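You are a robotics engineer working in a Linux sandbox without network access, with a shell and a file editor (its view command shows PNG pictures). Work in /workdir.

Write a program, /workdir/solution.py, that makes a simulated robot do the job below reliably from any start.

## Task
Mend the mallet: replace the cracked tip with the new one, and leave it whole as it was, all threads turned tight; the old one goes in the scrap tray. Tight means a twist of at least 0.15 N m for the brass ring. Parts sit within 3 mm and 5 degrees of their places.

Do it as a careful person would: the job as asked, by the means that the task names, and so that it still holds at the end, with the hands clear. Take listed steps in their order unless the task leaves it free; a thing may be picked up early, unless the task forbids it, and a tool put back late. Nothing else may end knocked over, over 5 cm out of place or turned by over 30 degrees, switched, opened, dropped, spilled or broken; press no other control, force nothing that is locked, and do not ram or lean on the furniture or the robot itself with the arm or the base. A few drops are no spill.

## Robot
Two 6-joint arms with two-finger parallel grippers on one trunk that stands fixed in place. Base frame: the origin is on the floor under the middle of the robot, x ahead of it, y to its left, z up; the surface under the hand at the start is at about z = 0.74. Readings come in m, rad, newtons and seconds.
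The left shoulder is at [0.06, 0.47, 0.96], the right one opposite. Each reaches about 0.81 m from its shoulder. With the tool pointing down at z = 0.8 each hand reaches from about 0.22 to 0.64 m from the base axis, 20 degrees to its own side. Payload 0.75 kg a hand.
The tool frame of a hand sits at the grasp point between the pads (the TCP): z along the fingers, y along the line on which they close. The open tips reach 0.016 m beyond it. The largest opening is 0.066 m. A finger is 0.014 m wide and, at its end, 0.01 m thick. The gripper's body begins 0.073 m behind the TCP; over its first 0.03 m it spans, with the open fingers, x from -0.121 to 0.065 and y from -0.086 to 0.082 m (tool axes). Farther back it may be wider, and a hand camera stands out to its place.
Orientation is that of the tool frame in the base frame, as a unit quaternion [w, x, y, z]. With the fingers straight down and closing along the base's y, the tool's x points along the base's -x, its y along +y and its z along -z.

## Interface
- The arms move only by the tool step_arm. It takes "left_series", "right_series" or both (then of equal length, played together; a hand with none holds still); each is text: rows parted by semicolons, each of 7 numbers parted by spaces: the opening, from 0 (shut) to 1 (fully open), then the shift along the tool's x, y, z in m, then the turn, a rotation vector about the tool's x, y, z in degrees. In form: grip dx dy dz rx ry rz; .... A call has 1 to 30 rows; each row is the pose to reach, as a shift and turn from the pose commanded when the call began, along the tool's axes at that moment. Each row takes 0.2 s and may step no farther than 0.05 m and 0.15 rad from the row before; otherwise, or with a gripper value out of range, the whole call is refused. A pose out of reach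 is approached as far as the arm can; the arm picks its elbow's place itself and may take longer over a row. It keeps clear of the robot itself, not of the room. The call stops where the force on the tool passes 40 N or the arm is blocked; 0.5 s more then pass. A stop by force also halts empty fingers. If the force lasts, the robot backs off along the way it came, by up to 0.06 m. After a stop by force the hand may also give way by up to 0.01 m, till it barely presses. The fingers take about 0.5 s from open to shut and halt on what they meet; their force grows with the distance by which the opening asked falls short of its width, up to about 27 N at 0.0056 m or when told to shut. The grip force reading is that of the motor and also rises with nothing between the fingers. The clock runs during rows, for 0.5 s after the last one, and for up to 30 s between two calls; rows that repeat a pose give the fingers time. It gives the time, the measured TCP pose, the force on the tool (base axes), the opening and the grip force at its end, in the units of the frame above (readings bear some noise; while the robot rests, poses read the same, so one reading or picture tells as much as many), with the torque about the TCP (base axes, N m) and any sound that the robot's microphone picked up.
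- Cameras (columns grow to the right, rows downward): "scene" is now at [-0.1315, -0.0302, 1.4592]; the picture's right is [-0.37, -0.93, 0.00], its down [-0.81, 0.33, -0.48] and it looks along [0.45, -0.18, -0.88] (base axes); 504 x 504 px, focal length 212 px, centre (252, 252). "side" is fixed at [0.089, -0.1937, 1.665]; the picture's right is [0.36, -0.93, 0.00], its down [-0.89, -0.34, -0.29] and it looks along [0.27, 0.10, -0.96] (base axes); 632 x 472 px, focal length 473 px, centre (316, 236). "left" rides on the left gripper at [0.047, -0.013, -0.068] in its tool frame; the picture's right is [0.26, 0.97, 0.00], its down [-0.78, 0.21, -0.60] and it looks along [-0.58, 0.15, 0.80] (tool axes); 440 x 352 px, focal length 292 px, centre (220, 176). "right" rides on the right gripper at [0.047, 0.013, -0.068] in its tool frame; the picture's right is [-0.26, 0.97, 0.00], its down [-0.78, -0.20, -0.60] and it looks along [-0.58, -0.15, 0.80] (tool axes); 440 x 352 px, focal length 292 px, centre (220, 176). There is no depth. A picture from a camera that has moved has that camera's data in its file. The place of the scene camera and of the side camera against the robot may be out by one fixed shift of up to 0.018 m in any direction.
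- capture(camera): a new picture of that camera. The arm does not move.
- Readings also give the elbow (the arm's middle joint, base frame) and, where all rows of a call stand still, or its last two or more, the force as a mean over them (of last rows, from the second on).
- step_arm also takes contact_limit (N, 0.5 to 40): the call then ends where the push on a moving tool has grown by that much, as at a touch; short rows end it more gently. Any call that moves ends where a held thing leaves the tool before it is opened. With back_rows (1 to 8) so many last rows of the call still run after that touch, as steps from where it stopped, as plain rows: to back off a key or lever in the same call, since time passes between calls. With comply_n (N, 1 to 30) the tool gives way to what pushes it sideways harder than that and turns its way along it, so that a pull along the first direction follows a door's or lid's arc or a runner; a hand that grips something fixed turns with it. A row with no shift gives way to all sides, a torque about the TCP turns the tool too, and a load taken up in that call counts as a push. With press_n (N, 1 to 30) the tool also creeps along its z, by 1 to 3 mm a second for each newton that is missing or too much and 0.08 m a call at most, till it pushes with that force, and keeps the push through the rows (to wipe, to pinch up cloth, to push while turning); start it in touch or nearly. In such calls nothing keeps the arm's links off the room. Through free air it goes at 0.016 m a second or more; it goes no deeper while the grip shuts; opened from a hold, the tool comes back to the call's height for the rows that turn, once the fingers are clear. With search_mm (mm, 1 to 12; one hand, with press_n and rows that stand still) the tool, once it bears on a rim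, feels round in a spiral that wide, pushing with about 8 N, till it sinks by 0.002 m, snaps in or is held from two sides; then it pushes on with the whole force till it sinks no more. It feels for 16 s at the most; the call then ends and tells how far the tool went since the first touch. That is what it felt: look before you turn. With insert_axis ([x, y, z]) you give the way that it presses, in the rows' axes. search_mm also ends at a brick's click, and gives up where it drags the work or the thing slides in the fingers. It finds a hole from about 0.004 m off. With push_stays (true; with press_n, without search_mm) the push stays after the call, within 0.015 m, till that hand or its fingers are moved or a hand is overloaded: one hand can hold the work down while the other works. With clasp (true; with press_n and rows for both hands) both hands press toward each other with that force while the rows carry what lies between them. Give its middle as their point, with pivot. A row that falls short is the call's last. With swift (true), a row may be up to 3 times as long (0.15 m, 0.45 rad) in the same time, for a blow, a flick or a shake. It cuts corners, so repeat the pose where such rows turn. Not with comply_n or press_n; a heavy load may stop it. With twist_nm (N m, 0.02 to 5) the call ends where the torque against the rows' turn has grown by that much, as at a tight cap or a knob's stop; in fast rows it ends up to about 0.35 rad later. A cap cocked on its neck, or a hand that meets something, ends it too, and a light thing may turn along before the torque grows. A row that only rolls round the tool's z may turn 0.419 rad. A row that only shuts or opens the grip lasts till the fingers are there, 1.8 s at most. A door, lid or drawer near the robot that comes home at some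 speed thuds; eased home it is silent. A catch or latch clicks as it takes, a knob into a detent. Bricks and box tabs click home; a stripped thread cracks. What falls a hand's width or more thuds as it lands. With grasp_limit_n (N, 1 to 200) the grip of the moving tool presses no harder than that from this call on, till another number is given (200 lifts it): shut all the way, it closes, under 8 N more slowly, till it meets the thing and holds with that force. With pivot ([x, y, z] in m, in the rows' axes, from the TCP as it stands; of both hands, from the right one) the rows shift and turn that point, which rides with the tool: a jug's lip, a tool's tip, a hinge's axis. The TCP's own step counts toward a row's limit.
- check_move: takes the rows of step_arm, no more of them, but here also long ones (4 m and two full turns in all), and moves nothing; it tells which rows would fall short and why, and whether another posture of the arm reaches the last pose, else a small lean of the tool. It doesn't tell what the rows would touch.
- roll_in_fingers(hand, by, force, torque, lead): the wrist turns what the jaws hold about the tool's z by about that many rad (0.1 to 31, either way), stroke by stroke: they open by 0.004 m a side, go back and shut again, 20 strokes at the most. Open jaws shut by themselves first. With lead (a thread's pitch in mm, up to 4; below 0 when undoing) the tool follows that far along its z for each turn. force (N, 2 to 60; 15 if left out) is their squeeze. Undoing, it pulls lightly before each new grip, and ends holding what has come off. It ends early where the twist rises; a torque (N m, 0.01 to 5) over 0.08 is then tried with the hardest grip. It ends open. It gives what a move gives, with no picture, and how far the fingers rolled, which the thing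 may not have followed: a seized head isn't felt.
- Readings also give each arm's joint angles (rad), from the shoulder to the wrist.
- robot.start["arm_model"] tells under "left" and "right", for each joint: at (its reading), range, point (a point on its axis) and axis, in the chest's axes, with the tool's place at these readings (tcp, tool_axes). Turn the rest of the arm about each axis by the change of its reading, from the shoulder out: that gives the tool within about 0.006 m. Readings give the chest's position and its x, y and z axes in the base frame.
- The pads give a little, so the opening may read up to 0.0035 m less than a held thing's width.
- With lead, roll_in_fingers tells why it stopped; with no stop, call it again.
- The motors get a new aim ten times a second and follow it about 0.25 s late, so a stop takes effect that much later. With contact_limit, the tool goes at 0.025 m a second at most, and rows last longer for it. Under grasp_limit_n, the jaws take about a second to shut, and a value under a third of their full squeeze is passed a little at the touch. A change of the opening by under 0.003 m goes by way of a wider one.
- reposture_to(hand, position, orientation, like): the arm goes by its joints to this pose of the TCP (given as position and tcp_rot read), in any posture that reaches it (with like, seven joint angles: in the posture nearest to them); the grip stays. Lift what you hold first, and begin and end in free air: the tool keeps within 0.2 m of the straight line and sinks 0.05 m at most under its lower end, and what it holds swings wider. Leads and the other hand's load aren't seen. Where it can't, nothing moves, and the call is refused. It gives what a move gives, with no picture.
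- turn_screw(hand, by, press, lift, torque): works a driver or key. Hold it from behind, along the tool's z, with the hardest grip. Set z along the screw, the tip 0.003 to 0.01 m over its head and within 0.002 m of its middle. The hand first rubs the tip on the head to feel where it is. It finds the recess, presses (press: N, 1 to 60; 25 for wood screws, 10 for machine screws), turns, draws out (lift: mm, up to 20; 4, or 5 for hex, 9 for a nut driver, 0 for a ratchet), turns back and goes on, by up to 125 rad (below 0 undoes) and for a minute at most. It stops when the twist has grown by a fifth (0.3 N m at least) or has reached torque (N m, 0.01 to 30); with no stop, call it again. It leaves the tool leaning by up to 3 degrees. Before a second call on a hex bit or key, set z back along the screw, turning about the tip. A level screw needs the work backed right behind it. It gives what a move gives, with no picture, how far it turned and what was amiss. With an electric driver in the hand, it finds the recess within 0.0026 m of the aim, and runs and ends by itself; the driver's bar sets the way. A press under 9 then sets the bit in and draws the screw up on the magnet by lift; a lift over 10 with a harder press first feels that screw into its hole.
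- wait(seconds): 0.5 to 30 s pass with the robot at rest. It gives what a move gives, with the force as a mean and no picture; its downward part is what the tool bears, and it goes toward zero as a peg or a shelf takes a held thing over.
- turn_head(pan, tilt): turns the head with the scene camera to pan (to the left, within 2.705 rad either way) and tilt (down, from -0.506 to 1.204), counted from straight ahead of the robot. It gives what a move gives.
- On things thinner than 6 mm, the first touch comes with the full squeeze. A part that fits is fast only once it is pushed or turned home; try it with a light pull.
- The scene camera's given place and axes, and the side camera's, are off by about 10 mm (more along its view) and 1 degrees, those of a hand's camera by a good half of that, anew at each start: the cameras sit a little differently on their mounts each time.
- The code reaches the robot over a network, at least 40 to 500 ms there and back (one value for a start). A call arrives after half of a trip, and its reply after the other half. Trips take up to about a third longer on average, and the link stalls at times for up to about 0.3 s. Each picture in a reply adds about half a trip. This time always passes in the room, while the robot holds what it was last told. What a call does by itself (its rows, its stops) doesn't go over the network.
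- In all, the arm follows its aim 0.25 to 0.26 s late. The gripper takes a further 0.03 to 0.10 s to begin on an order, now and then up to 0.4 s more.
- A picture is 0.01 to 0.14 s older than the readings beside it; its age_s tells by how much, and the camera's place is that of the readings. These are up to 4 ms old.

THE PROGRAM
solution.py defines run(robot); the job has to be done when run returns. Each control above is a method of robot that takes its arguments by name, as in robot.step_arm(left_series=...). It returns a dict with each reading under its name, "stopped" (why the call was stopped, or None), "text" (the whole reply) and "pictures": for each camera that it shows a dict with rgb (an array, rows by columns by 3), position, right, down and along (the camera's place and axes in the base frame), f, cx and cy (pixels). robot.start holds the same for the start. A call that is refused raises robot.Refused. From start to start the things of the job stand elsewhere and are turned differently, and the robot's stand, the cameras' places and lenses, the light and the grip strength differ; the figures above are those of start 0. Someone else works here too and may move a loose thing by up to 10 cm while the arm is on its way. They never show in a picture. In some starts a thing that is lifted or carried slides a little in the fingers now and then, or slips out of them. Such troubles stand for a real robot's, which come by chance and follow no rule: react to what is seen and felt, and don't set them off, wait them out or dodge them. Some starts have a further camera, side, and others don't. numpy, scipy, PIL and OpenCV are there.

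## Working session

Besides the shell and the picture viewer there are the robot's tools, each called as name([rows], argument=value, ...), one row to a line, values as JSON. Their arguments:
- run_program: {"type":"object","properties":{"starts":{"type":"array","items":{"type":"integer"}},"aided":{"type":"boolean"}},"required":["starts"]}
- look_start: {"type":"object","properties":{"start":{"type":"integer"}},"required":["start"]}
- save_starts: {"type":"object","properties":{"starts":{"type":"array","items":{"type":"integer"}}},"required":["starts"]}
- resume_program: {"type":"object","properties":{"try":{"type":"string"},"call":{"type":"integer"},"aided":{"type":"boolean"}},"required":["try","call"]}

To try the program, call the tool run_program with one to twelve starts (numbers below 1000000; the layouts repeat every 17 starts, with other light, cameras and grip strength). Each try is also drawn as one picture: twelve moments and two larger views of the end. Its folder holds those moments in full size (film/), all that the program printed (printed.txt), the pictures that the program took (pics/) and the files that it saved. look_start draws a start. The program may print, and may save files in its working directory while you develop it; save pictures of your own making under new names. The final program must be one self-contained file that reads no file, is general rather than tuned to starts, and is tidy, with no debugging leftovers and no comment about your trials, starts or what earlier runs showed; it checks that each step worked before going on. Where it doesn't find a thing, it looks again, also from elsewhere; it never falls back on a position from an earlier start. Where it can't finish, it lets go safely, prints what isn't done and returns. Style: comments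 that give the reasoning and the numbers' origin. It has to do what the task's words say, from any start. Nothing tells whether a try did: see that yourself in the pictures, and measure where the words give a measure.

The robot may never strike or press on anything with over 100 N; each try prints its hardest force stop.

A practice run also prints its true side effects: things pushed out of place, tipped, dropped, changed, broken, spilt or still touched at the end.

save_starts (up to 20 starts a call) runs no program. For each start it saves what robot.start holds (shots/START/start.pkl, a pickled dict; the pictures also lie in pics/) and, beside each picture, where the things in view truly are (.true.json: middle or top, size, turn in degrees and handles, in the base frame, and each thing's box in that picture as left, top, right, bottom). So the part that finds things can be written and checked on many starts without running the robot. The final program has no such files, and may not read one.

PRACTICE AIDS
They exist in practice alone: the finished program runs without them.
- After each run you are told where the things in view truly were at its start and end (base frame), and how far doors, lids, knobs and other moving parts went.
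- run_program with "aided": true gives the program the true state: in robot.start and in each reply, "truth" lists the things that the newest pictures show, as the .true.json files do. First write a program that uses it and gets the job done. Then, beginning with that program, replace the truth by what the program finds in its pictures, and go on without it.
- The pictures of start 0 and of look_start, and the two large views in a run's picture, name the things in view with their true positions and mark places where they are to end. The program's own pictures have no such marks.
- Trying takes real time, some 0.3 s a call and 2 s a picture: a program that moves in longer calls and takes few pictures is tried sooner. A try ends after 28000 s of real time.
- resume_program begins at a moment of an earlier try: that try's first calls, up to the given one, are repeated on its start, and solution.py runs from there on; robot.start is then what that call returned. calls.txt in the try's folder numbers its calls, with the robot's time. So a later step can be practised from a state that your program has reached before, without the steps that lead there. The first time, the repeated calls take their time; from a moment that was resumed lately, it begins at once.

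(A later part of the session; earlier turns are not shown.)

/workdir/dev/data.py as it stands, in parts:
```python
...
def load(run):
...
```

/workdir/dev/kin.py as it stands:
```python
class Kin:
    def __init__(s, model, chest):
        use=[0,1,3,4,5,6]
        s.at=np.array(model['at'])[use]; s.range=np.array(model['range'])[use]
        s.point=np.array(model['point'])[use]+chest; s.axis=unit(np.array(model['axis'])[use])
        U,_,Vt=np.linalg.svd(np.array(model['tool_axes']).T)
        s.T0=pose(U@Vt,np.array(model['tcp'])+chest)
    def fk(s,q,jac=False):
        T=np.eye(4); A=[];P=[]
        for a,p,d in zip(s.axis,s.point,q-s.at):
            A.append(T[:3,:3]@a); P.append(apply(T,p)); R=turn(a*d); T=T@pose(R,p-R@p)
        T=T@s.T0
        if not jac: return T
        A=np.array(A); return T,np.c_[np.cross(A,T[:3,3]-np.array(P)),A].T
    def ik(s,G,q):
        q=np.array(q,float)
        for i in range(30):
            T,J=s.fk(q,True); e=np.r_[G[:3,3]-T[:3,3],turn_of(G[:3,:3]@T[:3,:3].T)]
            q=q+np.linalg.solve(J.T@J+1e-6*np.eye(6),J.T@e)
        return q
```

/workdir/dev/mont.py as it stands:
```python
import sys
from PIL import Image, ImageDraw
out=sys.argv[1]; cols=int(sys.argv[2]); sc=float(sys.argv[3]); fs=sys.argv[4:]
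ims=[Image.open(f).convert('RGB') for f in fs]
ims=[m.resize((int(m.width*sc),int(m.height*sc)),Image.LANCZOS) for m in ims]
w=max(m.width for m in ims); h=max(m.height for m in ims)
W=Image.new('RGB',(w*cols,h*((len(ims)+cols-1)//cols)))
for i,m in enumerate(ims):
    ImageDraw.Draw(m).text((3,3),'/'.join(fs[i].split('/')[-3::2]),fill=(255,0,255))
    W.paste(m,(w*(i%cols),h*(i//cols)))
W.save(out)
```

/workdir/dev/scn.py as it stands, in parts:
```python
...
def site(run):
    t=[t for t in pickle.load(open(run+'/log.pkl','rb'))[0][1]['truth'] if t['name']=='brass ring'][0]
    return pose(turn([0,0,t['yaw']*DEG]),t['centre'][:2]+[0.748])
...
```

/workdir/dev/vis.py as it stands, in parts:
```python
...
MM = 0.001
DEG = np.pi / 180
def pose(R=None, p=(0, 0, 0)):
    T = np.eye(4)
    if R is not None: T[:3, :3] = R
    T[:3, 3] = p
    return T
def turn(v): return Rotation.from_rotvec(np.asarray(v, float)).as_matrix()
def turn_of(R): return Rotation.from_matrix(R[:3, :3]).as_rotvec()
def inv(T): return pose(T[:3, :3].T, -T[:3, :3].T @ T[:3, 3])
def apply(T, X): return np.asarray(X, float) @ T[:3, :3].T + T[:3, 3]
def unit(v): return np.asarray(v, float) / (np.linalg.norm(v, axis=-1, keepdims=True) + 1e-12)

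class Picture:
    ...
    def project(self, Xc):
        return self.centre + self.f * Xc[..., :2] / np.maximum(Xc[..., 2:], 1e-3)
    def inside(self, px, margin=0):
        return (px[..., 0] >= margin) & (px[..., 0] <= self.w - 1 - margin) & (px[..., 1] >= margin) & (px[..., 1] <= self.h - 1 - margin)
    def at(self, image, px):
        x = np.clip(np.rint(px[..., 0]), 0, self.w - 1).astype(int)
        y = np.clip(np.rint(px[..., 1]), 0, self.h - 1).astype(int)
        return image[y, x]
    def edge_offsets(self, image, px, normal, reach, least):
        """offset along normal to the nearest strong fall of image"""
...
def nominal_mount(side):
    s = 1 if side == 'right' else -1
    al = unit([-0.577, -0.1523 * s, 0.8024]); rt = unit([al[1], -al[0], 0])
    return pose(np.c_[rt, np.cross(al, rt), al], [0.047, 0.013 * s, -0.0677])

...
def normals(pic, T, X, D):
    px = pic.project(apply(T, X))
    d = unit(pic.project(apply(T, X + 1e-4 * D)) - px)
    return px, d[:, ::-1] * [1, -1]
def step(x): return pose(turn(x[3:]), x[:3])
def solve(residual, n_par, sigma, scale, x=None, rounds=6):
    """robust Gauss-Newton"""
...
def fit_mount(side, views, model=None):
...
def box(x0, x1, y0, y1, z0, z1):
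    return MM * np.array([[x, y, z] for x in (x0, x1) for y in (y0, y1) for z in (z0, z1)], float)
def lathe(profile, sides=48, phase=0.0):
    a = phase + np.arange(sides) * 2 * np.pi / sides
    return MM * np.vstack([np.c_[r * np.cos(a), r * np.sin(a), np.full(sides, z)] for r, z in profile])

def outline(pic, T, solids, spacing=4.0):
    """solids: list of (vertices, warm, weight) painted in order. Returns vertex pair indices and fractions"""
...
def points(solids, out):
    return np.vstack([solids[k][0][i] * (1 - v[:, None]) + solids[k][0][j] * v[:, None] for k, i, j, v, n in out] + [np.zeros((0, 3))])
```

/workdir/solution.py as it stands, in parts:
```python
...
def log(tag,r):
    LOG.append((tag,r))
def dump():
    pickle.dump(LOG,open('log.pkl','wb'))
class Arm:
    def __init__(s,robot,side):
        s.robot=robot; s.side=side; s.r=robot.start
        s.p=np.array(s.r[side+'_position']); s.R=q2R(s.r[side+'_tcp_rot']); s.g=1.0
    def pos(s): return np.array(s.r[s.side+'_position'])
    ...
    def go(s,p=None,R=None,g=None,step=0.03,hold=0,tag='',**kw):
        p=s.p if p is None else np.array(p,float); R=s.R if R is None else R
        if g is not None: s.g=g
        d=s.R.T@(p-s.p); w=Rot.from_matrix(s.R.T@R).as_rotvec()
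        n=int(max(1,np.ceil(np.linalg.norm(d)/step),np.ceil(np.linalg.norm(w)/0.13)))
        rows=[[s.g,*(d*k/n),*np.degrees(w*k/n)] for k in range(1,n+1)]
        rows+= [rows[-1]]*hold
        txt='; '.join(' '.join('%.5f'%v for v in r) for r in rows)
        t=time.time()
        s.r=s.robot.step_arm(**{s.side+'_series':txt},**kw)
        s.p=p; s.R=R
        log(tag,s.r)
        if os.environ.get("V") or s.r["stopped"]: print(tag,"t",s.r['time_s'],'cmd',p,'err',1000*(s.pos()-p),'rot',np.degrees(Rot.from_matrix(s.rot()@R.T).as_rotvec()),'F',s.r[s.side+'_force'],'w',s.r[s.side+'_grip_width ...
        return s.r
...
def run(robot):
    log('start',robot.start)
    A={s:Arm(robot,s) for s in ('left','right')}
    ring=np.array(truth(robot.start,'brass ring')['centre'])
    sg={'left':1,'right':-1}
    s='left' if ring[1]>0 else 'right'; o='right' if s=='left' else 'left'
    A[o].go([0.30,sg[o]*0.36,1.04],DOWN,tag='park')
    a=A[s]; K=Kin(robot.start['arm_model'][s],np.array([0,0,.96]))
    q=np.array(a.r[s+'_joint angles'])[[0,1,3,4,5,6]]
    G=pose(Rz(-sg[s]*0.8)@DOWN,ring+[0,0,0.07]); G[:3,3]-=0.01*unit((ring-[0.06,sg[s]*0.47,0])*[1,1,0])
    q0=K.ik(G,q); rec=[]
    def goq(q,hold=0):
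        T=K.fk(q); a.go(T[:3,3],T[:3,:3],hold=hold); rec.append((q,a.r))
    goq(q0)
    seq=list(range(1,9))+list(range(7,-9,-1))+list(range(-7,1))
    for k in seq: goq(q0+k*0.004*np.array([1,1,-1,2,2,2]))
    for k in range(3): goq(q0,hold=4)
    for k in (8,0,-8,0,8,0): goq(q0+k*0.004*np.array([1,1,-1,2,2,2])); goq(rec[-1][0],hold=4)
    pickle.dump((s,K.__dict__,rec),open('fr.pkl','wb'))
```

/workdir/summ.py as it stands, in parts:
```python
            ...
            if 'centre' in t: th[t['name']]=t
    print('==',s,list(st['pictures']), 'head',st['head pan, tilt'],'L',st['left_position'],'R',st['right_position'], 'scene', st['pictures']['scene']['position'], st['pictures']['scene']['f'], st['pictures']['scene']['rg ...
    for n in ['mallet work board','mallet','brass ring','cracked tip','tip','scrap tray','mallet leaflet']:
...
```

```bash
cd /workdir; cat > dev/core.py <<'E'
import pickle
np.set_printoptions(precision=2, suppress=True, linewidth=200, floatmode='fixed')
FIXED=[(box(-30,30,-30,30,0,16),1,1),(box(131.7,155.8,-21.9,21.9,0,20),1,1),(box(131.7,155.8,10.5,21.9,0,41.3),1,1),(box(131.7,155.8,-21.9,-10.5,0,41.3),1,1)]
_h=lambda prof: lathe(prof,24)[:,[2,0,1]]+[0,0,30.2*MM]
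MALLET=[(lathe([(15.8,16),(15.3,48)]),0,0),(_h([(6.8,15),(6.8,60)]),1,1),(_h([(6.8,60),(9.35,120)]),1,1),(_h([(9.35,120),(9.35,183)]),1,1)]
RING=lathe([(18.28,0.8),(18.28,11.2)])
def board_edges():
    C=MM*np.array([[-170,-110,0],[250,-110,0],[250,150,0],[-170,150,0]])
    t=np.linspace(0.02,0.98,60)[:,None]
    return np.vstack([C[i]+t*(C[(i+1)%4]-C[i]) for i in range(4)]),np.vstack([np.tile(unit(C[(i+1)%4]-C[i]),(60,1)) for i in range(4)])
def scene_edges(pic,T,solids):
    out,ids=outline(pic,T,solids)
    X=points(solids,out); n=np.vstack([o[4] for o in out]+[np.zeros((0,2))])
    B,D=board_edges(); px,nb=normals(pic,T,B,D); ok=pic.inside(px,3)&(apply(T,B)[:,2]>0.03)&(pic.at(ids,px)==0)
    X=np.vstack([X,B[ok]]); n=np.vstack([n,nb[ok]]); px=pic.project(apply(T,X))
    free=pic.at(cv2.dilate(pic.dark.astype('u1'),np.ones((9,9))),px)==0
    return X[free],px[free],n[free]
def fit_scene(pic,T,solids,rough):
    if rough:
        X,px,n=scene_edges(pic,T,solids)
        g=np.arange(-60,61,3.); G=np.stack(np.meshgrid(g,g),-1).reshape(-1,2)
        W=cv2.GaussianBlur(np.clip(pic.warm,0,0.25),(0,0),3); Q=px[None]+G[:,None]
        d=G[((pic.at(W,Q-5*n)-pic.at(W,Q+5*n))*pic.inside(Q)).sum(1).argmax()]/pic.f
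        T=step(np.array([0,0,0,-d[1],d[0],0]))@T
    for reach in (16,12,8,6,4,3) if rough else (8,4,2.5):
        X,px,n=scene_edges(pic,T,solids)
        off,ok=pic.edge_offsets(pic.warm,px,n,reach,0.05); q=(px+off[:,None]*n)[ok]; X=X[ok]; n=n[ok]
        x,r,C=solve(lambda x:((pic.project(apply(step(x)@T,X))-q)*n).sum(1),6,np.array([.02]*3+[.1]*3)*(1 if rough else .1),reach/3)
        T=step(x)@T
    return T,(np.abs(r)<1).sum()/max(len(px),1)
def miss(A,B): return np.r_[A[:3,3]-B[:3,3],turn_of(A[:3,:3]@B[:3,:3].T)]
U6=np.array([1e3]*3+[1/DEG]*3)
USED=[0,1,3,4,5,6]
class Arm:
    def __init__(s,robot,side,site):
        s.robot=robot; s.side=side; s.sign=1 if side=='left' else -1
        s.K=Kin(robot.start['arm_model'][side],np.array(robot.start['chest position']))
        s.shoulder=s.K.point[1]; s.site=site
        s.offset=np.zeros(6); s.P=np.diag((np.array([1,1,1.5,2,2,4])*DEG)**2); s.fix=np.zeros(6)
        s.read(robot.start); s.aim=s.q.copy(); s.grip=1.0
        s.mid=np.array([0,-.010,0,0,0,0.]); s.band=np.array([.005,.011,.007,.007,.007,.007])
        s.mount=nominal_mount(side); s.seen=False; s.log=[]
    def read(s,r):
        s.r=r; q=np.array(r[s.side+'_joint angles'])[USED]; w=r[s.side+'_tcp_rot']
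        s.told=pose(Rotation.from_quat([*w[1:],w[0]]).as_matrix(),r[s.side+'_position'])
        T,J=s.K.fk(q,True); W=1/np.array([.0002]*3+[.001]*3)
        s.q=q+np.linalg.lstsq(np.vstack([J*W[:,None],np.eye(6)/.0006]),np.r_[miss(s.told,T)*W,np.zeros(6)],rcond=None)[0]
        s.width=r[s.side+'_grip_width']; s.force=np.array(r[s.side+'_force']); s.torque=np.array(r[s.side+'_ft_torque'])
    def tool(s,q=None):
        T=s.K.fk((s.q if q is None else q)+s.offset); return pose(turn(s.fix[3:])@T[:3,:3],T[:3,3]+s.fix[:3])
    def joints(s,G,seed):
        return s.K.ik(pose(turn(-s.fix[3:])@G[:3,:3],G[:3,3]-s.fix[:3]),seed+s.offset)-s.offset
    def play(s,aims,**kw):
        T0=inv(s.K.fk(s.aim)); rows=[]; prev=s.aim
        for a in aims:
            e=miss(s.K.fk(a),s.K.fk(prev)); n=int(max(1,np.ceil(np.linalg.norm(e[:3])/.045),np.ceil(np.linalg.norm(e[3:])/.14)))
            rows+=[prev+(a-prev)*k/n for k in range(1,n+1)]; prev=a
        while rows:
            part,rows=rows[:30],rows[30:]; T0=inv(s.K.fk(s.aim))
            txt='; '.join(' '.join('%.5f'%v for v in (s.grip,*T[:3,3],*turn_of(T)/DEG)) for T in (T0@s.K.fk(a) for a in part))
            s.read(s.robot.step_arm(**{s.side+'_series':txt},**kw)); s.aim=part[-1]
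            if s.r['stopped']: print('STOPPED',s.r['stopped']); return
    def move(s,G,pace=0.03,relax=True,hold=1,**kw):
        T=s.tool(); e=miss(G,T); n=int(max(1,np.ceil(np.linalg.norm(e[:3])/pace),np.ceil(np.linalg.norm(e[3:])/.12)))
        q=s.q; path=[]; way=np.zeros(6)
        for k in range(1,n+1):
            nq=s.joints(pose(turn(e[3:]*k/n)@T[:3,:3],T[:3,3]+e[:3]*k/n),q)
            way=np.where(np.abs(nq-q)>0.0006,np.sign(nq-q),way); q=nq
            path.append(q+s.mid+s.band*way)
        path+=[path[-1]]*hold+([q+s.mid] if relax else [])
        q0=s.q; s.play(path,**kw)
        err=q-s.q; s.log.append((q0,q,s.q,way,s.mid.copy(),s.band.copy(),relax,hold))
        if not s.r['stopped']:
            s.mid=s.mid+0.25*err*np.abs(way); s.band=np.clip(s.band+0.2*err*way,0.002,0.025)
        return miss(s.tool(),G)*U6
    def set_grip(s,g,**kw):
        s.grip=g; s.play([s.aim,s.aim],**kw)
    def shot(s):
        r=s.robot.capture(camera=s.side); s.truth=r.get('truth'); return Picture(r['pictures'][s.side])
    def look(s,solids,pic=None):
        pic=pic or s.shot()
        T,qual=fit_scene(pic,inv(s.tool()@s.mount)@s.site,solids,not s.seen); s.seen=True
        M=s.site@inv(T)@inv(s.mount); d=miss(M,s.tool())*U6
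        if qual>0.5:
            Rn=np.diag(np.array([.0005]*3+[.15*DEG]*3)**2); o=s.offset.copy()
            for _ in range(3):
                F,J=s.K.fk(s.q+o,True); Kg=s.P@J.T@np.linalg.inv(J@s.P@J.T+Rn); o=s.offset+Kg@(miss(M,F)+J@(o-s.offset))
            s.offset=o; s.P=(np.eye(6)-Kg@J)@s.P+np.eye(6)*(.03*DEG)**2; s.fix=miss(M,s.K.fk(s.q+o))
        s.qual=qual; s.innov=d
        return pic
    def upright(s,p,yaw=0,lean=0):
        u=unit((np.asarray(p)-s.shoulder)*[1,1,0]); a=np.arctan2(u[1],u[0])
        return pose(turn([0,0,a+yaw])@turn([0,-lean,0])@np.diag([-1.,1,-1]),p)
    def reachable(s,p,yaw=0):
        for lean in np.arange(0,40,.5)*DEG:
            G=s.upright(p,yaw,lean)
            if np.linalg.norm(G[:3,3]-.2*G[:3,2]-s.shoulder)<.602: break
        return G
def truth(tr,name):
    for t in tr:
        if t['name']==name and 'centre' in t: return t
def show(a,*names):
    return ' '.join('%s %s yaw %s tilt %s;'%(n,(np.array(t['centre'])-a.site[:3,3])*1e3,t['yaw'],t['tilt']) for n in names for t in [truth(a.r['truth'],n)] if t)
def brief(r,side):
    return '\n'.join(l for l in r['text'].split('\n') if not l.startswith(('left_','right_','chest','head','truth')) or l.startswith((side+'_force',side+'_ft',side+'_gr')))
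def setup(robot):
    t=truth(robot.start['truth'],'brass ring'); site=pose(turn([0,0,t['yaw']*DEG]),t['centre'][:2]+[.748])
    A={s:Arm(robot,s,site) for s in ('left','right')}
    a,b=sorted(A.values(),key=lambda a:np.linalg.norm(a.shoulder-site[:3,3]))
    b.move(b.upright([0.32,b.sign*0.40,1.02]))
    a.read(b.r); top=site[:3,3]
    a.move(a.reachable(top+[0,0,.17]))
    views=[]
    for g in (0.55,1): a.set_grip(g); views.append((a.shot(),a.width))
    a.mount,q,_,x=fit_mount(a.side,views); print(a.side,'mount',q,x*U6)
    return a,b,top,views[-1][0]
E
cat > dev/e4.py <<'E'
def run(robot):
    a,b,top,pic=setup(robot)
    S=FIXED+MALLET+[(RING+[0,0,.05],1,1),(lathe([(9.9,62),(9.8,76)]),0,1)]
    a.look(S,pic); print('look',a.qual,a.innov)
    for h in (.12,.095):
        print(a.move(a.reachable(top+[0,0,h]))); a.look(S); print('look',a.qual,a.innov)
    rng=np.random.default_rng(0); G0=a.reachable(top+[0,0,.10]); G0[:3,3]+=0.01*unit(a.shoulder-top)*[1,1,0]
    for relax,hold in ((True,1),(False,0),(True,0)):
        E=[]
        for i in range(10):
            G=G0.copy(); G[:3,3]+=rng.normal(size=3)*.002
            E.append(a.move(G,relax=relax,hold=hold))
        print(relax,hold,np.sqrt((np.array(E)**2).mean(0)),a.mid*1e3,a.band*1e3)
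    pickle.dump(a.log,open('mv.pkl','wb'))
    for h in (.09,.09,.065,.065):
        print(a.move(a.upright(top+[0,0,h]))); a.look(S); print('look',a.qual,a.innov)
    a.set_grip(0); print(brief(a.r,a.side)); a.look(S);print('look',a.qual,a.innov, miss(a.tool(),a.upright(top+[0,0,.065]))*U6)
    for i in range(3):
        a.read(robot.roll_in_fingers(hand=a.side,by=-6.28,force=20,lead=-2)); print(brief(a.r,a.side)); a.look(S); print(show(a,'brass ring','cracked tip','mallet'),a.qual,miss(a.tool(),a.upright(top+[0,0,.065]))*U6)
        if a.width<.039: break
E
cat dev/vis.py dev/kin.py dev/core.py dev/e4.py > solution.py; sed -i 's/for i in range(30):/for i in range(8):/' dev/kin.py solution.py
```

```text
(no output)
```

run_program(starts=[0], aided=true)

```text
start 0: the program ran to its end; ended at 96 s after 52 calls; force stops 0; side effects: mallet ring is still touched; picture: runs/007_start0/film.png
truly, at the start (base frame, m): tip middle [0.297, -0.254, 0.76], turned 160.0 degrees; brass ring middle [0.36, -0.08, 0.805], turned -90.0 degrees; cracked tip middle [0.36, -0.08, 0.813], turned -90.0 degrees; scrap tray top [0.34, 0.03, 0.752], turned -90.0 degrees; scrap tray middle [0.34, 0.03, 0.759], turned -90.0 degrees; mallet middle [0.36, -0.167, 0.777], turned -90.0 degrees; mallet work board middle [0.38, -0.12, 0.765], turned -90.0 degrees; folded yellow t-shirt middle [0.37, -0.605, 0.771], turned -89.0 degrees; mallet leaflet middle [0.723, -0.072, 0.873], turned -83.0 degrees; folded yellow t-shirt middle [0.38, -0.601, 0.75], turned -91.0 degrees
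truly, at the end (base frame, m): tip middle [0.297, -0.254, 0.76], turned 160.0 degrees; brass ring middle [0.361, -0.08, 0.806], turned 37.0 degrees; cracked tip middle [0.36, -0.08, 0.813], turned -90.0 degrees; scrap tray top [0.34, 0.03, 0.752], turned -90.0 degrees; mallet middle [0.361, -0.166, 0.777], turned -90.0 degrees; mallet work board middle [0.38, -0.12, 0.765], turned -90.0 degrees; scrap tray middle [0.34, 0.03, 0.759], turned -90.0 degrees; black two-by-four brick middle [0.37, 0.479, 0.746], turned -88.0 degrees; black two-by-four brick middle [0.324, 0.514, 0.746], turned 88.0 degrees; black two-by-four brick middle [0.274, 0.512, 0.746], turned -90.0 degrees; black two-by-four brick middle [0.376, 0.545, 0.746], turned 86.0 degrees; black two-by-six brick middle [0.324, 0.591, 0.746], turned -91.0 degrees; black two-by-six brick middle [0.274, 0.588, 0.746], turned 92.0 degrees; yellow two-by-two brick middle [0.373, 0.603, 0.746], turned 95.0 degrees; mallet leaflet middle [0.723, -0.072, 0.873], turned -83.0 degrees; white base plate middle [0.33, 0.729, 0.742], turned -88.0 degrees
right mount 0.8935185185185185 [ 6.82  6.31 -3.57 -0.19 -0.17 -0.36]
look 0.9685534591194969 [-0.74  4.77  1.28 -0.08 -1.94 -0.18]
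[ 2.84  0.94  3.22  0.02 -0.78 -0.10]
look 0.9942196531791907 [-0.61 -0.83 -0.26  0.06 -0.02  0.04]
[ 1.67  1.25  2.61  0.09 -0.36  0.20]
look 0.9740932642487047 [ 0.09 -0.06 -0.72  0.03 -0.07  0.02]
True 1 [1.05 0.95 1.20 0.23 0.18 0.20] [  0.17 -11.40   3.52  10.24  -2.53  -3.37] [ 5.88 13.78  9.85 10.35  5.38  5.52]
False 0 [0.65 1.09 0.73 0.22 0.20 0.14] [ 1.23 -6.86 -2.41 11.79 -0.05 -3.70] [ 6.56 14.46 10.25  3.72  2.92  6.31]
True 0 [1.36 1.37 1.64 0.19 0.15 0.15] [ 1.79 -9.18  3.75 11.58 -2.86 -1.21] [10.73 20.45 13.27  3.77  3.41  8.39]
[-1.84 -0.70 -3.38 -0.54  0.33  0.12]
look 0.968609865470852 [ 0.00 -0.18 -0.06  0.01  0.00 -0.05]
[ 2.86  1.37  3.24  0.47 -0.44 -0.20]
look 0.9747474747474747 [ 0.03  0.15 -0.18 -0.02 -0.01  0.03]
[-3.14  0.31 -2.55 -0.11  0.30  0.26]
look 0.946969696969697 [-0.05  0.14  0.02  0.04 -0.05  0.05]
[ 1.63 -1.27  2.28  0.01 -0.15 -0.42]
look 0.959349593495935 [ 0.06 -0.14  0.16  0.02  0.01 -0.03]
time_s: 51.6
right_force: [6.1, 6.9, 1.5]
right_ft_torque: [-0.1, 0.09, 0.01]
right_grip_width: 0.036
right_grasp_force: 26.8
right joints allow a turn about the tool's z of: [2.967, -2.967]
look 0.9641025641025641 [-0.91  0.72 -0.55 -0.20 -0.42  0.02] [ 0.23  0.18  1.92  0.04 -0.72 -0.39]
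time_s: 95.6
right_force: [-1.1, -2.0, 0.9]
right_ft_torque: [-0.01, 0.19, -0.15]
right_grip_width: 0.036
right_grasp_force: 16.5
fingers rolled: -2.251
strokes: 6
stopped: the arm has no room for the strokes
brass ring [ 1.00  0.00 57.00] yaw 37.0 tilt 0; cracked tip [ 0.00  0.00 65.00] yaw -90.0 tilt 0; mallet [  1.00 -86.00  29.00] yaw -90.0 tilt 0; 0.9067796610169492 [ -0.51  -0.27   2.68  -1.60   0.96 174.49]
```

```bash
cd /workdir; python3 - <<'E'
import pickle,numpy as np
L=pickle.load(open('runs/007_start0/mv.pkl','rb'))
for q0,q,q1,way,mid,band,relax,hold in L[1:]:
    print(int(relax),hold,' | '.join('%5.1f %5.1f c%5.1f'%((q-q0)[j]*1e3,(q1-q0)[j]*1e3,(q+mid+band*way-q1)[j]*1e3) for j in range(5)))
E
python3 dev/mont.py tmp/a.png 3 1.3 $(ls runs/007_start0/pics/*right.png | tail -3)
```

```text
1 1 -19.2 -18.3 c -5.9 |  54.3  52.6 c  1.0 |  88.5  80.0 c 16.0 |  38.5  27.1 c 18.4 | -123.4 -121.7 c-10.8
1 1  -0.7  -0.2 c -6.0 |  40.5  39.8 c  0.8 |  29.0  20.7 c 19.6 |  11.1   6.6 c 16.6 | -59.9 -56.1 c-13.8
1 1  -1.3  -2.4 c -4.6 | -38.0 -31.4 c-27.7 |  52.2  50.6 c 16.7 |   5.3  -0.3 c 19.7 |  -8.0 -12.3 c -7.3
1 1   0.1  -0.4 c  0.2 |  -7.9  -6.9 c-25.1 |   5.9   5.6 c 16.0 |   5.6  -0.2 c 22.4 |   1.3   3.2 c  4.8
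1 1   0.3   0.6 c -0.6 |  14.1  14.2 c -0.2 | -18.9 -19.5 c -1.3 |   5.7   4.0 c 21.0 |   2.2   2.2 c  5.9
1 1   4.2  -0.2 c  8.9 | -19.9 -16.4 c-28.0 |  30.3  29.0 c 17.2 |   1.8  -0.1 c 21.9 | -10.1 -10.6 c -9.3
1 1   8.9   9.0 c  6.4 |  -1.5  -0.7 c-26.8 |   7.4   9.7 c 14.2 |   1.9   0.6 c 22.1 |  -7.5 -12.5 c -4.6
1 1  -6.2  -6.5 c -4.8 |   0.7  -0.5 c  0.9 | -11.9  -5.1 c -8.4 |   1.2   5.1 c 17.6 |  13.1  12.2 c  7.0
1 1   0.5   0.1 c  1.1 |  12.8  10.1 c  2.9 | -28.9 -25.0 c -8.6 |  -3.9  -9.3 c -0.2 |  11.5  12.1 c  5.9
1 1  -7.1  -5.4 c -6.6 |  -3.6  -8.0 c-21.8 |   3.7   8.9 c  9.8 |   5.4   3.7 c 21.7 |  -2.0  -7.0 c -2.3
1 1   1.7   1.5 c  6.5 |   9.7   7.9 c  3.5 |  -6.4  -7.1 c -6.1 |   1.7   2.8 c 19.6 |   1.1   8.6 c -1.0
1 1   4.8   5.6 c  5.6 | -10.6  -8.3 c-26.5 |  15.9  14.3 c 14.2 |  -1.1  -7.7 c  3.6 | -10.3  -4.8 c-11.0
0 0   0.0  -0.2 c  0.4 |  -0.3  -0.2 c-11.5 |   0.8  -0.4 c 14.6 |   6.7   8.9 c 18.4 |  -6.7  -9.0 c -5.6
0 0  -3.8  -4.5 c -5.0 |   6.3   5.5 c  3.2 | -14.0 -11.8 c -8.5 |  -2.2  -8.9 c  6.5 |  11.2  10.9 c  3.2
0 0   3.8   5.2 c  4.7 |  -6.7  -8.4 c-23.4 |   8.0  12.3 c  9.5 |   6.7   9.7 c 17.0 |  -2.5  -7.1 c -2.2
0 0 -11.3 -12.0 c -4.8 |   2.1  -0.5 c  5.5 | -10.5  -7.3 c-10.7 |  -3.0  -9.9 c  9.6 |  10.4   9.9 c  3.7
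0 0   6.3   2.6 c  9.2 |  15.9  14.2 c  5.7 | -17.6 -15.3 c-11.2 |   7.0  14.3 c 11.7 |   1.6   2.8 c  2.4
0 0  10.9  13.5 c  4.5 |  -6.3  -9.0 c-21.5 |  -0.5  -3.3 c  3.6 |  -7.3 -14.1 c 12.2 |   5.1   9.6 c -1.5
0 0  -9.9  -8.9 c -6.1 |  14.7  11.3 c  8.4 |  -7.0  -1.9 c-15.1 |   6.8   7.8 c 15.0 |  -6.7 -14.5 c  2.8
0 0   5.6   1.6 c  9.9 | -15.4 -18.5 c-19.7 |  26.4  31.0 c  6.8 |  -1.0   0.1 c  7.4 |  -4.9  -6.3 c -0.7
0 0   5.3   5.1 c  7.9 |   5.4   4.2 c  7.8 |  -7.1  -7.1 c-12.5 |  -1.1   0.4 c  6.4 |   1.5  -0.1 c  3.9
0 0 -10.4 -10.3 c -5.3 |   4.2   3.2 c  8.1 |   2.7   6.0 c  6.1 |  -1.5  -3.3 c  9.1 |  -4.0  -1.1 c -4.6
1 0   3.7   0.5 c 11.0 | -10.5  -8.2 c-23.6 |  -0.6   0.1 c-13.4 |   1.8   2.1 c 15.2 |   5.9  12.1 c -3.3
1 0   7.2   7.3 c  9.2 |  10.9   7.3 c 11.1 |  -9.3 -14.4 c -7.9 |  -0.3   0.2 c 11.2 | -10.7  -2.0 c-12.3
1 0  -4.3  -0.0 c -9.5 |  13.7   9.9 c 13.0 | -19.7 -22.4 c -8.1 |  -0.5   0.2 c 11.0 |   6.0  12.5 c -6.6
1 0   4.9   2.7 c 11.2 | -16.9  -7.3 c-31.6 |  39.4  32.6 c 14.9 |  -0.7  -0.2 c  7.6 | -22.6 -26.3 c -4.0
1 0 -10.0  -4.9 c-12.1 |  -4.2  -1.8 c-28.6 | -11.3 -13.5 c -7.0 |  -0.5  -0.1 c 11.1 |  16.5  18.1 c -4.1
1 0   2.4   1.2 c 11.0 |  -8.7  -3.9 c-32.1 |  20.1  10.0 c 21.4 |  -0.5  -0.3 c 11.4 | -13.2 -14.4 c -5.7
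1 0   3.4   1.9 c 11.7 |  15.7  12.9 c 12.9 | -21.2 -17.6 c-11.3 |  -0.2   1.2 c 10.2 |  11.9  12.1 c -2.8
1 0  -2.3  -1.3 c-10.2 |  -7.6  -6.7 c-30.2 |  24.6  21.6 c 18.7 |  -1.4  -1.3 c  7.8 | -18.0 -20.6 c -4.1
1 0   3.6   0.1 c 14.4 |  -3.4  -2.5 c-30.6 |  -4.9  -7.5 c -6.5 |  -0.0   0.5 c 11.1 |  12.9  15.4 c -4.4
1 0  -8.5  -9.6 c -8.3 |  -1.3  -2.4 c-29.0 |  -4.9  -1.5 c-11.4 |  -0.6   0.5 c 10.6 |   5.5  -1.6 c  4.4
```

View /workdir/tmp/a.png

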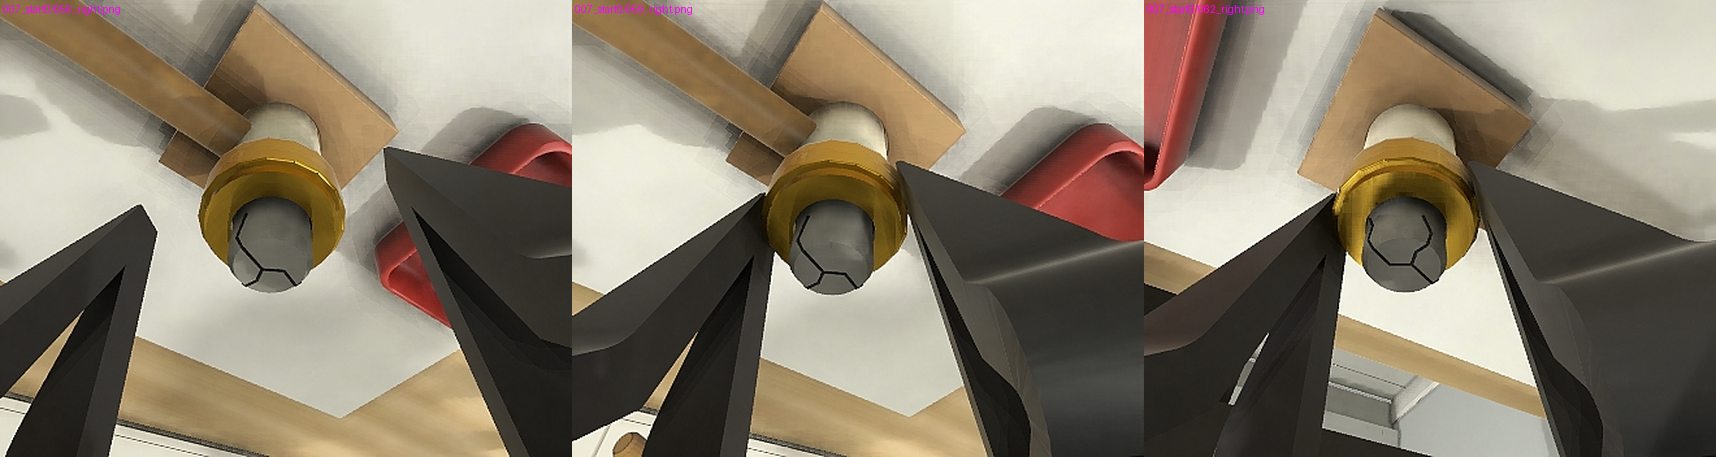

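```bash
cd /workdir; python3 - <<'E'
s=open('dev/core.py').read()
s=s.replace("s.mid=np.array([0,-.010,0,0,0,0.]); s.band=np.array([.005,.011,.007,.007,.007,.007])","s.mid=np.array([0,-.010,0.002,0,0,0.]); s.band=np.array([.0055,.013,.009,.006,.005,.006])")
s=s.replace("s.band=np.clip(s.band+0.2*err*way,0.002,0.025)","s.band=np.clip(s.band+0.1*err*way,0.002,0.025)")
s=s.replace("    def set_grip(","""    def settle(s,G,tol=(.6,.6,.8),tries=6,**kw):
        for i in range(tries):
            e=s.move(G,**kw)
            if (np.abs(e[:3])<tol).all(): break
        print('   settle',i+1,e)
    def roll(s,by,rise=0,**kw):
        T=s.tool(); T[2,3]+=rise; dq=s.joints(T,s.q)-s.q; dq[5]=by
        s.play([s.aim+dq],**kw)
    def set_grip(""")
open('dev/core.py','w').write(s)
E
cat > dev/e5.py <<'E'
def run(robot):
    a,b,top,pic=setup(robot)
    S=FIXED+MALLET+[(RING+[0,0,.05],1,1),(lathe([(9.9,62),(9.8,76)]),0,1)]
    a.look(S,pic)
    a.move(a.reachable(top+[0,0,.1])); a.look(S)
    a.move(a.reachable(top+[0,0,.1],-2.6)); a.look(S); print(a.q)
    z=.065
    for k in range(3):
        a.settle(a.upright(top+[0,0,z],-2.6)); a.look(S)
        a.set_grip(0); print(a.r['time_s'],a.width,a.force,a.torque)
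        for j in range(5):
            a.roll(-1.04,0.0003); print(a.q[5].round(2),'w',a.width,a.force,a.torque,show(a,'brass ring','mallet'),miss(a.tool(),a.upright(top+[0,0,.065]))[:5]*U6[:5])
        a.set_grip(.8); a.look(S); print(show(a,'brass ring','cracked tip','mallet'))
        z=truth(a.truth,'brass ring')['centre'][2]-.748+.008
        a.roll(2.6); a.look(S); a.roll(2.6)
    a.roll(-2.6); a.settle(a.upright(top+[0,0,z])); a.set_grip(0)
    for dz in (.003,.006,.012,.02,.03,.04):
        a.move(a.upright(top+[0,0,z+dz])); a.look(FIXED+MALLET); print(a.force,show(a,'brass ring','cracked tip','mallet'),miss(a.tool(),a.upright(top))[:5]*U6[:5])
E
cat dev/vis.py dev/kin.py dev/core.py dev/e5.py > solution.py
```

```text
(no output)
```

run_program(starts=[0], aided=true)

```text
start 0: the program ran to its end; ended at 125 s after 78 calls; force stops 0; side effects: mallet body was pushed out of place; mallet ring is still touched; picture: runs/008_start0/film.png
truly, at the start (base frame, m): tip middle [0.297, -0.254, 0.76], turned 160.0 degrees; brass ring middle [0.36, -0.08, 0.805], turned -90.0 degrees; cracked tip middle [0.36, -0.08, 0.813], turned -90.0 degrees; scrap tray top [0.34, 0.03, 0.752], turned -90.0 degrees; scrap tray middle [0.34, 0.03, 0.759], turned -90.0 degrees; mallet middle [0.36, -0.167, 0.777], turned -90.0 degrees; mallet work board middle [0.38, -0.12, 0.765], turned -90.0 degrees; folded yellow t-shirt middle [0.37, -0.605, 0.771], turned -89.0 degrees; mallet leaflet middle [0.723, -0.072, 0.873], turned -83.0 degrees; folded yellow t-shirt middle [0.38, -0.601, 0.75], turned -91.0 degrees
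truly, at the end (base frame, m): tip middle [0.297, -0.254, 0.76], turned 160.0 degrees; brass ring middle [0.36, -0.078, 0.849], turned 83.0 degrees; cracked tip middle [0.361, -0.079, 0.854], turned -90.0 degrees; scrap tray top [0.34, 0.03, 0.752], turned -90.0 degrees; mallet middle [0.361, -0.164, 0.816], turned -90.0 degrees; mallet work board middle [0.38, -0.12, 0.765], turned -90.0 degrees; scrap tray middle [0.34, 0.03, 0.759], turned -90.0 degrees; black two-by-four brick middle [0.37, 0.479, 0.746], turned -88.0 degrees; black two-by-four brick middle [0.324, 0.514, 0.746], turned 88.0 degrees; black two-by-four brick middle [0.274, 0.512, 0.746], turned -90.0 degrees; black two-by-four brick middle [0.376, 0.545, 0.746], turned 86.0 degrees; black two-by-six brick middle [0.324, 0.591, 0.746], turned -91.0 degrees; black two-by-six brick middle [0.274, 0.588, 0.746], turned 92.0 degrees; yellow two-by-two brick middle [0.373, 0.603, 0.746], turned 95.0 degrees; mallet leaflet middle [0.723, -0.072, 0.873], turned -83.0 degrees; white base plate middle [0.33, 0.729, 0.742], turned -88.0 degrees
ked tip [-1.00 -1.00 65.00] yaw -90.0 tilt 0; mallet [  0.00 -87.00  29.00] yaw -90.0 tilt 0;
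   settle 6 [-1.01  0.46 -0.49  0.10  0.13 -0.28]
87.1 0.0358 [ 0.10  0.50 -0.60] [ 0.08 -0.01 -0.05]
1.54 w 0.0358 [-2.80 -3.10  0.30] [-0.08  0.03 -0.14] brass ring [-1.00 -1.00 60.00] yaw -155.0 tilt 0; mallet [  0.00 -87.00  29.00] yaw -90.0 tilt 0; [-1.07  0.11  2.38 -0.64  0.14]
0.49 w 0.0358 [-2.60 -2.80 -0.70] [-0.03  0.01 -0.14] brass ring [ 0.00  0.00 60.00] yaw -95.0 tilt 0; mallet [  0.00 -87.00  29.00] yaw -90.0 tilt 0; [-1.07 -0.04  2.57 -0.48  0.40]
-0.54 w 0.0358 [1.10 0.80 0.40] [-0.05  0.10 -0.17] brass ring [ 0.00  0.00 60.00] yaw -36.0 tilt 0; mallet [  0.00 -86.00  29.00] yaw -90.0 tilt 0; [-0.26 -0.49  2.79 -0.34  0.45]
-1.57 w 0.0358 [ 1.50  2.80 -1.50] [-0.01  0.02 -0.13] brass ring [ 0.00  1.00 60.00] yaw 23.0 tilt 0; mallet [  0.00 -86.00  29.00] yaw -90.0 tilt 0; [ 0.58  0.01  2.83 -0.12  0.31]
-2.62 w 0.0358 [-2.50 -3.40  0.00] [ 0.21 -0.01 -0.15] brass ring [-1.00  0.00 61.00] yaw 83.0 tilt 0; mallet [  0.00 -87.00  29.00] yaw -90.0 tilt 0; [0.18 0.06 3.07 0.17 0.49]
brass ring [ 0.00  0.00 61.00] yaw 83.0 tilt 0; cracked tip [ 0.00  0.00 65.00] yaw -90.0 tilt 0; mallet [  0.00 -87.00  29.00] yaw -90.0 tilt 0;
   settle 1 [-0.53 -0.41 -0.31 -0.11  0.10 -0.03]
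[-0.50  1.30 -1.70] brass ring [ 0.00  0.00 62.00] yaw 83.0 tilt 0; cracked tip [ 1.00  0.00 66.00] yaw -90.0 tilt 0; mallet [  0.00 -86.00  30.00] yaw -90.0 tilt 0; [-0.98 -0.91 68.49 -0.12 -0.22]
[-1.90 -1.70 -2.50] brass ring [ 0.00  0.00 66.00] yaw 83.0 tilt 0; cracked tip [ 0.00  0.00 70.00] yaw -90.0 tilt 0; mallet [  0.00 -86.00  34.00] yaw -90.0 tilt 0; [-1.79 -1.39 70.16  0.28 -0.24]
[-1.90 -1.50 -3.90] brass ring [ 0.00  0.00 75.00] yaw 83.0 tilt 1; cracked tip [ 1.00  0.00 79.00] yaw -90.0 tilt 1; mallet [  0.00 -86.00  42.00] yaw -90.0 tilt 1; [-1.24 -1.47 78.61 -0.24  0.26]
[ 2.30  3.50 -2.40] brass ring [ 3.00  2.00 83.00] yaw 83.0 tilt 1; cracked tip [ 3.00  1.00 88.00] yaw -90.0 tilt 1; mallet [  3.00 -85.00  50.00] yaw -90.0 tilt 1; [ 1.26  0.76 90.89 -0.62  0.50]
[-0.20 -1.10 -3.60] brass ring [ 1.00  1.00 90.00] yaw 83.0 tilt 1; cracked tip [ 1.00  0.00 95.00] yaw -90.0 tilt 1; mallet [  1.00 -85.00  57.00] yaw -90.0 tilt 1; [-0.13 -0.22 98.27 -0.03  0.21]
[-1.50 -1.70 -1.50] brass ring [  0.00   2.00 101.00] yaw 83.0 tilt 2; cracked tip [  1.00   1.00 106.00] yaw -90.0 tilt 2; mallet [  1.00 -84.00  68.00] yaw -90.0 tilt 2; [ -0.76   0.83 109.70  -0.01  -0.08]
```

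```bash
cd /workdir; head -9 runs/008_start0/printed.txt | cut -c1-210; grep settle runs/008_start0/printed.txt; cat > dev/e5.py <<'E'
def run(robot):
    a,b,top,pic=setup(robot)
    S=FIXED+MALLET+[(RING+[0,0,.05],1,1),(lathe([(9.9,62),(9.8,76)]),0,1)]
    a.look(S,pic)
    a.move(a.reachable(top+[0,0,.1])); a.look(S)
    a.move(a.reachable(top+[0,0,.1],-2.6)); a.look(S)
    z=.065
    for k in range(8):
        a.settle(a.upright(top+[0,0,z],-2.6),tries=3,tol=(.8,.8,1))
        a.set_grip(0)
        a.roll(-5.2,0.0012); print(k,a.torque[2],show(a,'brass ring','mallet'))
        z=truth(a.r['truth'],'brass ring')['centre'][2]-.748+.008
        if k>=2:
            T=a.tool(); G=T.copy(); G[2,3]+=.004; a.move(G); print('  lifted',show(a,'brass ring','cracked tip','mallet'))
            if truth(a.r['truth'],'mallet')['centre'][2]<.7785 and truth(a.r['truth'],'brass ring')['centre'][2]>z+.748-.008+.0015: break
            a.move(T)
        a.set_grip(.8); a.roll(5.2)
    for dz in (.004,.008,.012,.02,.03,.05):
        a.move(a.upright(top+[0,0,z+dz],2.6)); a.look(FIXED+MALLET); print(a.force,show(a,'brass ring','cracked tip'),miss(a.tool(),a.upright(top))[:5]*U6[:5])
    a.move(a.upright(top+[0,0,z+.05],0)); a.shot()
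    spot=top+[-.07,-.06,0]
    a.move(a.upright(spot+[0,0,z+.05])); a.shot()
    a.move(a.upright(spot+[0,0,.025])); a.shot()
    a.move(a.upright(spot+[0,0,.013]),pace=.004); a.shot(); print(a.force,show(a,'brass ring'))
    a.set_grip(.9); a.shot(); print(a.force,show(a,'brass ring'))
    a.move(a.upright(spot+[0,0,.05])); a.shot(); a.move(a.upright(spot+[0,0,.11]))
    a.move(a.upright(top+[0,0,.11])); a.look(FIXED+MALLET); a.set_grip(.55)
    a.settle(a.upright(top+[0,0,.09])); a.look(FIXED+MALLET)
    a.settle(a.upright(top+[0,0,.076])); a.look(FIXED+MALLET); a.set_grip(0); print(a.width,show(a,'cracked tip'))
    for h in (.082,.09,.10,.12):
        a.move(a.upright(top+[0,0,h])); a.look(FIXED+MALLET); print(a.force,show(a,'cracked tip','mallet'))
E
cat dev/vis.py dev/kin.py dev/core.py dev/e5.py > solution.py
```

```text
right mount 0.9027777777777778 [ 6.81  6.29 -3.61 -0.20 -0.15 -0.37]
[0.90 0.61 1.38 0.02 1.17 2.57]
   settle 5 [ 0.33 -0.34  0.06 -0.02 -0.05  0.13]
25.7 0.0359 [-0.60 -0.90  0.70] [-0.03 -0.02  0.01]
1.54 w 0.0359 [ 0.30  1.00 -2.30] [ 0.17 -0.11 -0.12] brass ring [ 0.00  0.00 57.00] yaw -31.0 tilt 1; mallet [  0.00 -87.00  29.00] yaw -90.0 tilt 1; [ 0.66 -0.72 -0.24  0.03 -0.39]
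0.5 w 0.0359 [-1.80 -1.10 -1.40] [ 0.19 -0.09 -0.09] brass ring [-1.00 -1.00 57.00] yaw 29.0 tilt 0; mallet [  0.00 -87.00  29.00] yaw -90.0 tilt 0; [-0.01 -0.09 -0.05 -0.01 -0.13]
-0.55 w 0.0358 [-5.20 -3.90 -1.60] [ 0.18 -0.17 -0.10] brass ring [ 0.00 -1.00 58.00] yaw 89.0 tilt 0; mallet [  0.00 -87.00  29.00] yaw -90.0 tilt 0; [-0.10  0.33  0.11  0.01 -0.07]
-1.58 w 0.0358 [-2.90 -1.00 -1.50] [ 0.19 -0.11 -0.13] brass ring [ 0.00 -1.00 58.00] yaw 148.0 tilt 0; mallet [  1.00 -87.00  29.00] yaw -90.0 tilt 0; [ 0.11  0.08  0.40 -0.15 -0.02]
-2.62 w 0.0358 [ 0.80  0.90 -0.30] [ 0.06 -0.04 -0.14] brass ring [ 1.00  0.00 58.00] yaw -152.0 tilt 0; mallet [  1.00 -87.00  29.00] yaw -90.0 tilt 0; [ 0.02 -0.42  0.53 -0.15  0.27]
   settle 5 [ 0.33 -0.34  0.06 -0.02 -0.05  0.13]
   settle 6 [ 0.87  0.19 -0.40  0.06 -0.16 -0.03]
   settle 6 [-1.01  0.46 -0.49  0.10  0.13 -0.28]
   settle 1 [-0.53 -0.41 -0.31 -0.11  0.10 -0.03]
```

run_program(starts=[0], aided=true)

```text
start 0: the program crashed; ended at 23 s after 15 calls; force stops 0; side effects: mallet ring is still touched; picture: runs/009_start0/film.png
truly, at the start (base frame, m): tip middle [0.297, -0.254, 0.76], turned 160.0 degrees; brass ring middle [0.36, -0.08, 0.805], turned -90.0 degrees; cracked tip middle [0.36, -0.08, 0.813], turned -90.0 degrees; scrap tray top [0.34, 0.03, 0.752], turned -90.0 degrees; scrap tray middle [0.34, 0.03, 0.759], turned -90.0 degrees; mallet middle [0.36, -0.167, 0.777], turned -90.0 degrees; mallet work board middle [0.38, -0.12, 0.765], turned -90.0 degrees; folded yellow t-shirt middle [0.37, -0.605, 0.771], turned -89.0 degrees; mallet leaflet middle [0.723, -0.072, 0.873], turned -83.0 degrees; folded yellow t-shirt middle [0.38, -0.601, 0.75], turned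 -91.0 degrees
truly, at the end (base frame, m): tip middle [0.297, -0.254, 0.76], turned 160.0 degrees; brass ring middle [0.361, -0.08, 0.805], turned -90.0 degrees; cracked tip middle [0.361, -0.08, 0.813], turned -90.0 degrees; scrap tray top [0.34, 0.03, 0.752], turned -90.0 degrees; mallet middle [0.36, -0.167, 0.777], turned -90.0 degrees; mallet work board middle [0.38, -0.12, 0.765], turned -90.0 degrees; scrap tray middle [0.34, 0.03, 0.759], turned -90.0 degrees; black two-by-four brick middle [0.37, 0.479, 0.746], turned -88.0 degrees; black two-by-four brick middle [0.324, 0.514, 0.746], turned 88.0 degrees; black two-by-four brick middle [0.274, 0.512, 0.746], turned -90.0 degrees; black two-by-four brick middle [0.376, 0.545, 0.746], turned 86.0 degrees; black two-by-six brick middle [0.324, 0.591, 0.746], turned -91.0 degrees; black two-by-six brick middle [0.274, 0.588, 0.746], turned 92.0 degrees; yellow two-by-two brick middle [0.373, 0.603, 0.746], turned 95.0 degrees; mallet leaflet middle [0.723, -0.072, 0.873], turned -83.0 degrees; white base plate middle [0.33, 0.729, 0.742], turned -88.0 degrees
right mount 0.9027777777777778 [ 6.81  6.28 -3.61 -0.20 -0.15 -0.37]
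   settle 3 [ 0.40  0.32 -0.21  0.12 -0.18  0.07]
Traceback (most recent call last):
  File "solution.py", line 313, in run
    a.roll(-5.2,0.0012); print(k,a.torque[2],show(a,'brass ring','mallet'))
    ~~~~~~^^^^^^^^^^^^^
  File "solution.py", line 261, in roll
    s.play([s.aim+dq],**kw)
    ~~~~~~^^^^^^^^^^^^^^^^^
  File "solution.py", line 239, in play
    s.read(s.robot.step_arm(**{s.side+'_series':txt},**kw)); s.aim=part[-1]
           ~~~~~~~~~~~~~~~~^^^^^^^^^^^^^^^^^^^^^^^^^^^^^^^
Refused: row 1 steps farther than a row can; nothing moved
```

```bash
cd /workdir; sed -i 's|np.ceil(np.linalg.norm(e\[3:\])/.14)))$|np.ceil(max(np.linalg.norm(e[3:]),np.abs(a-prev).max())/.14)))|' dev/core.py; grep -n "abs(a-prev)" dev/core.py | cut -c1-60; cat dev/vis.py dev/kin.py dev/core.py dev/e5.py > solution.py
```

```text
56:            e=miss(s.K.fk(a),s.K.fk(prev)); n=int(max(1,n
```

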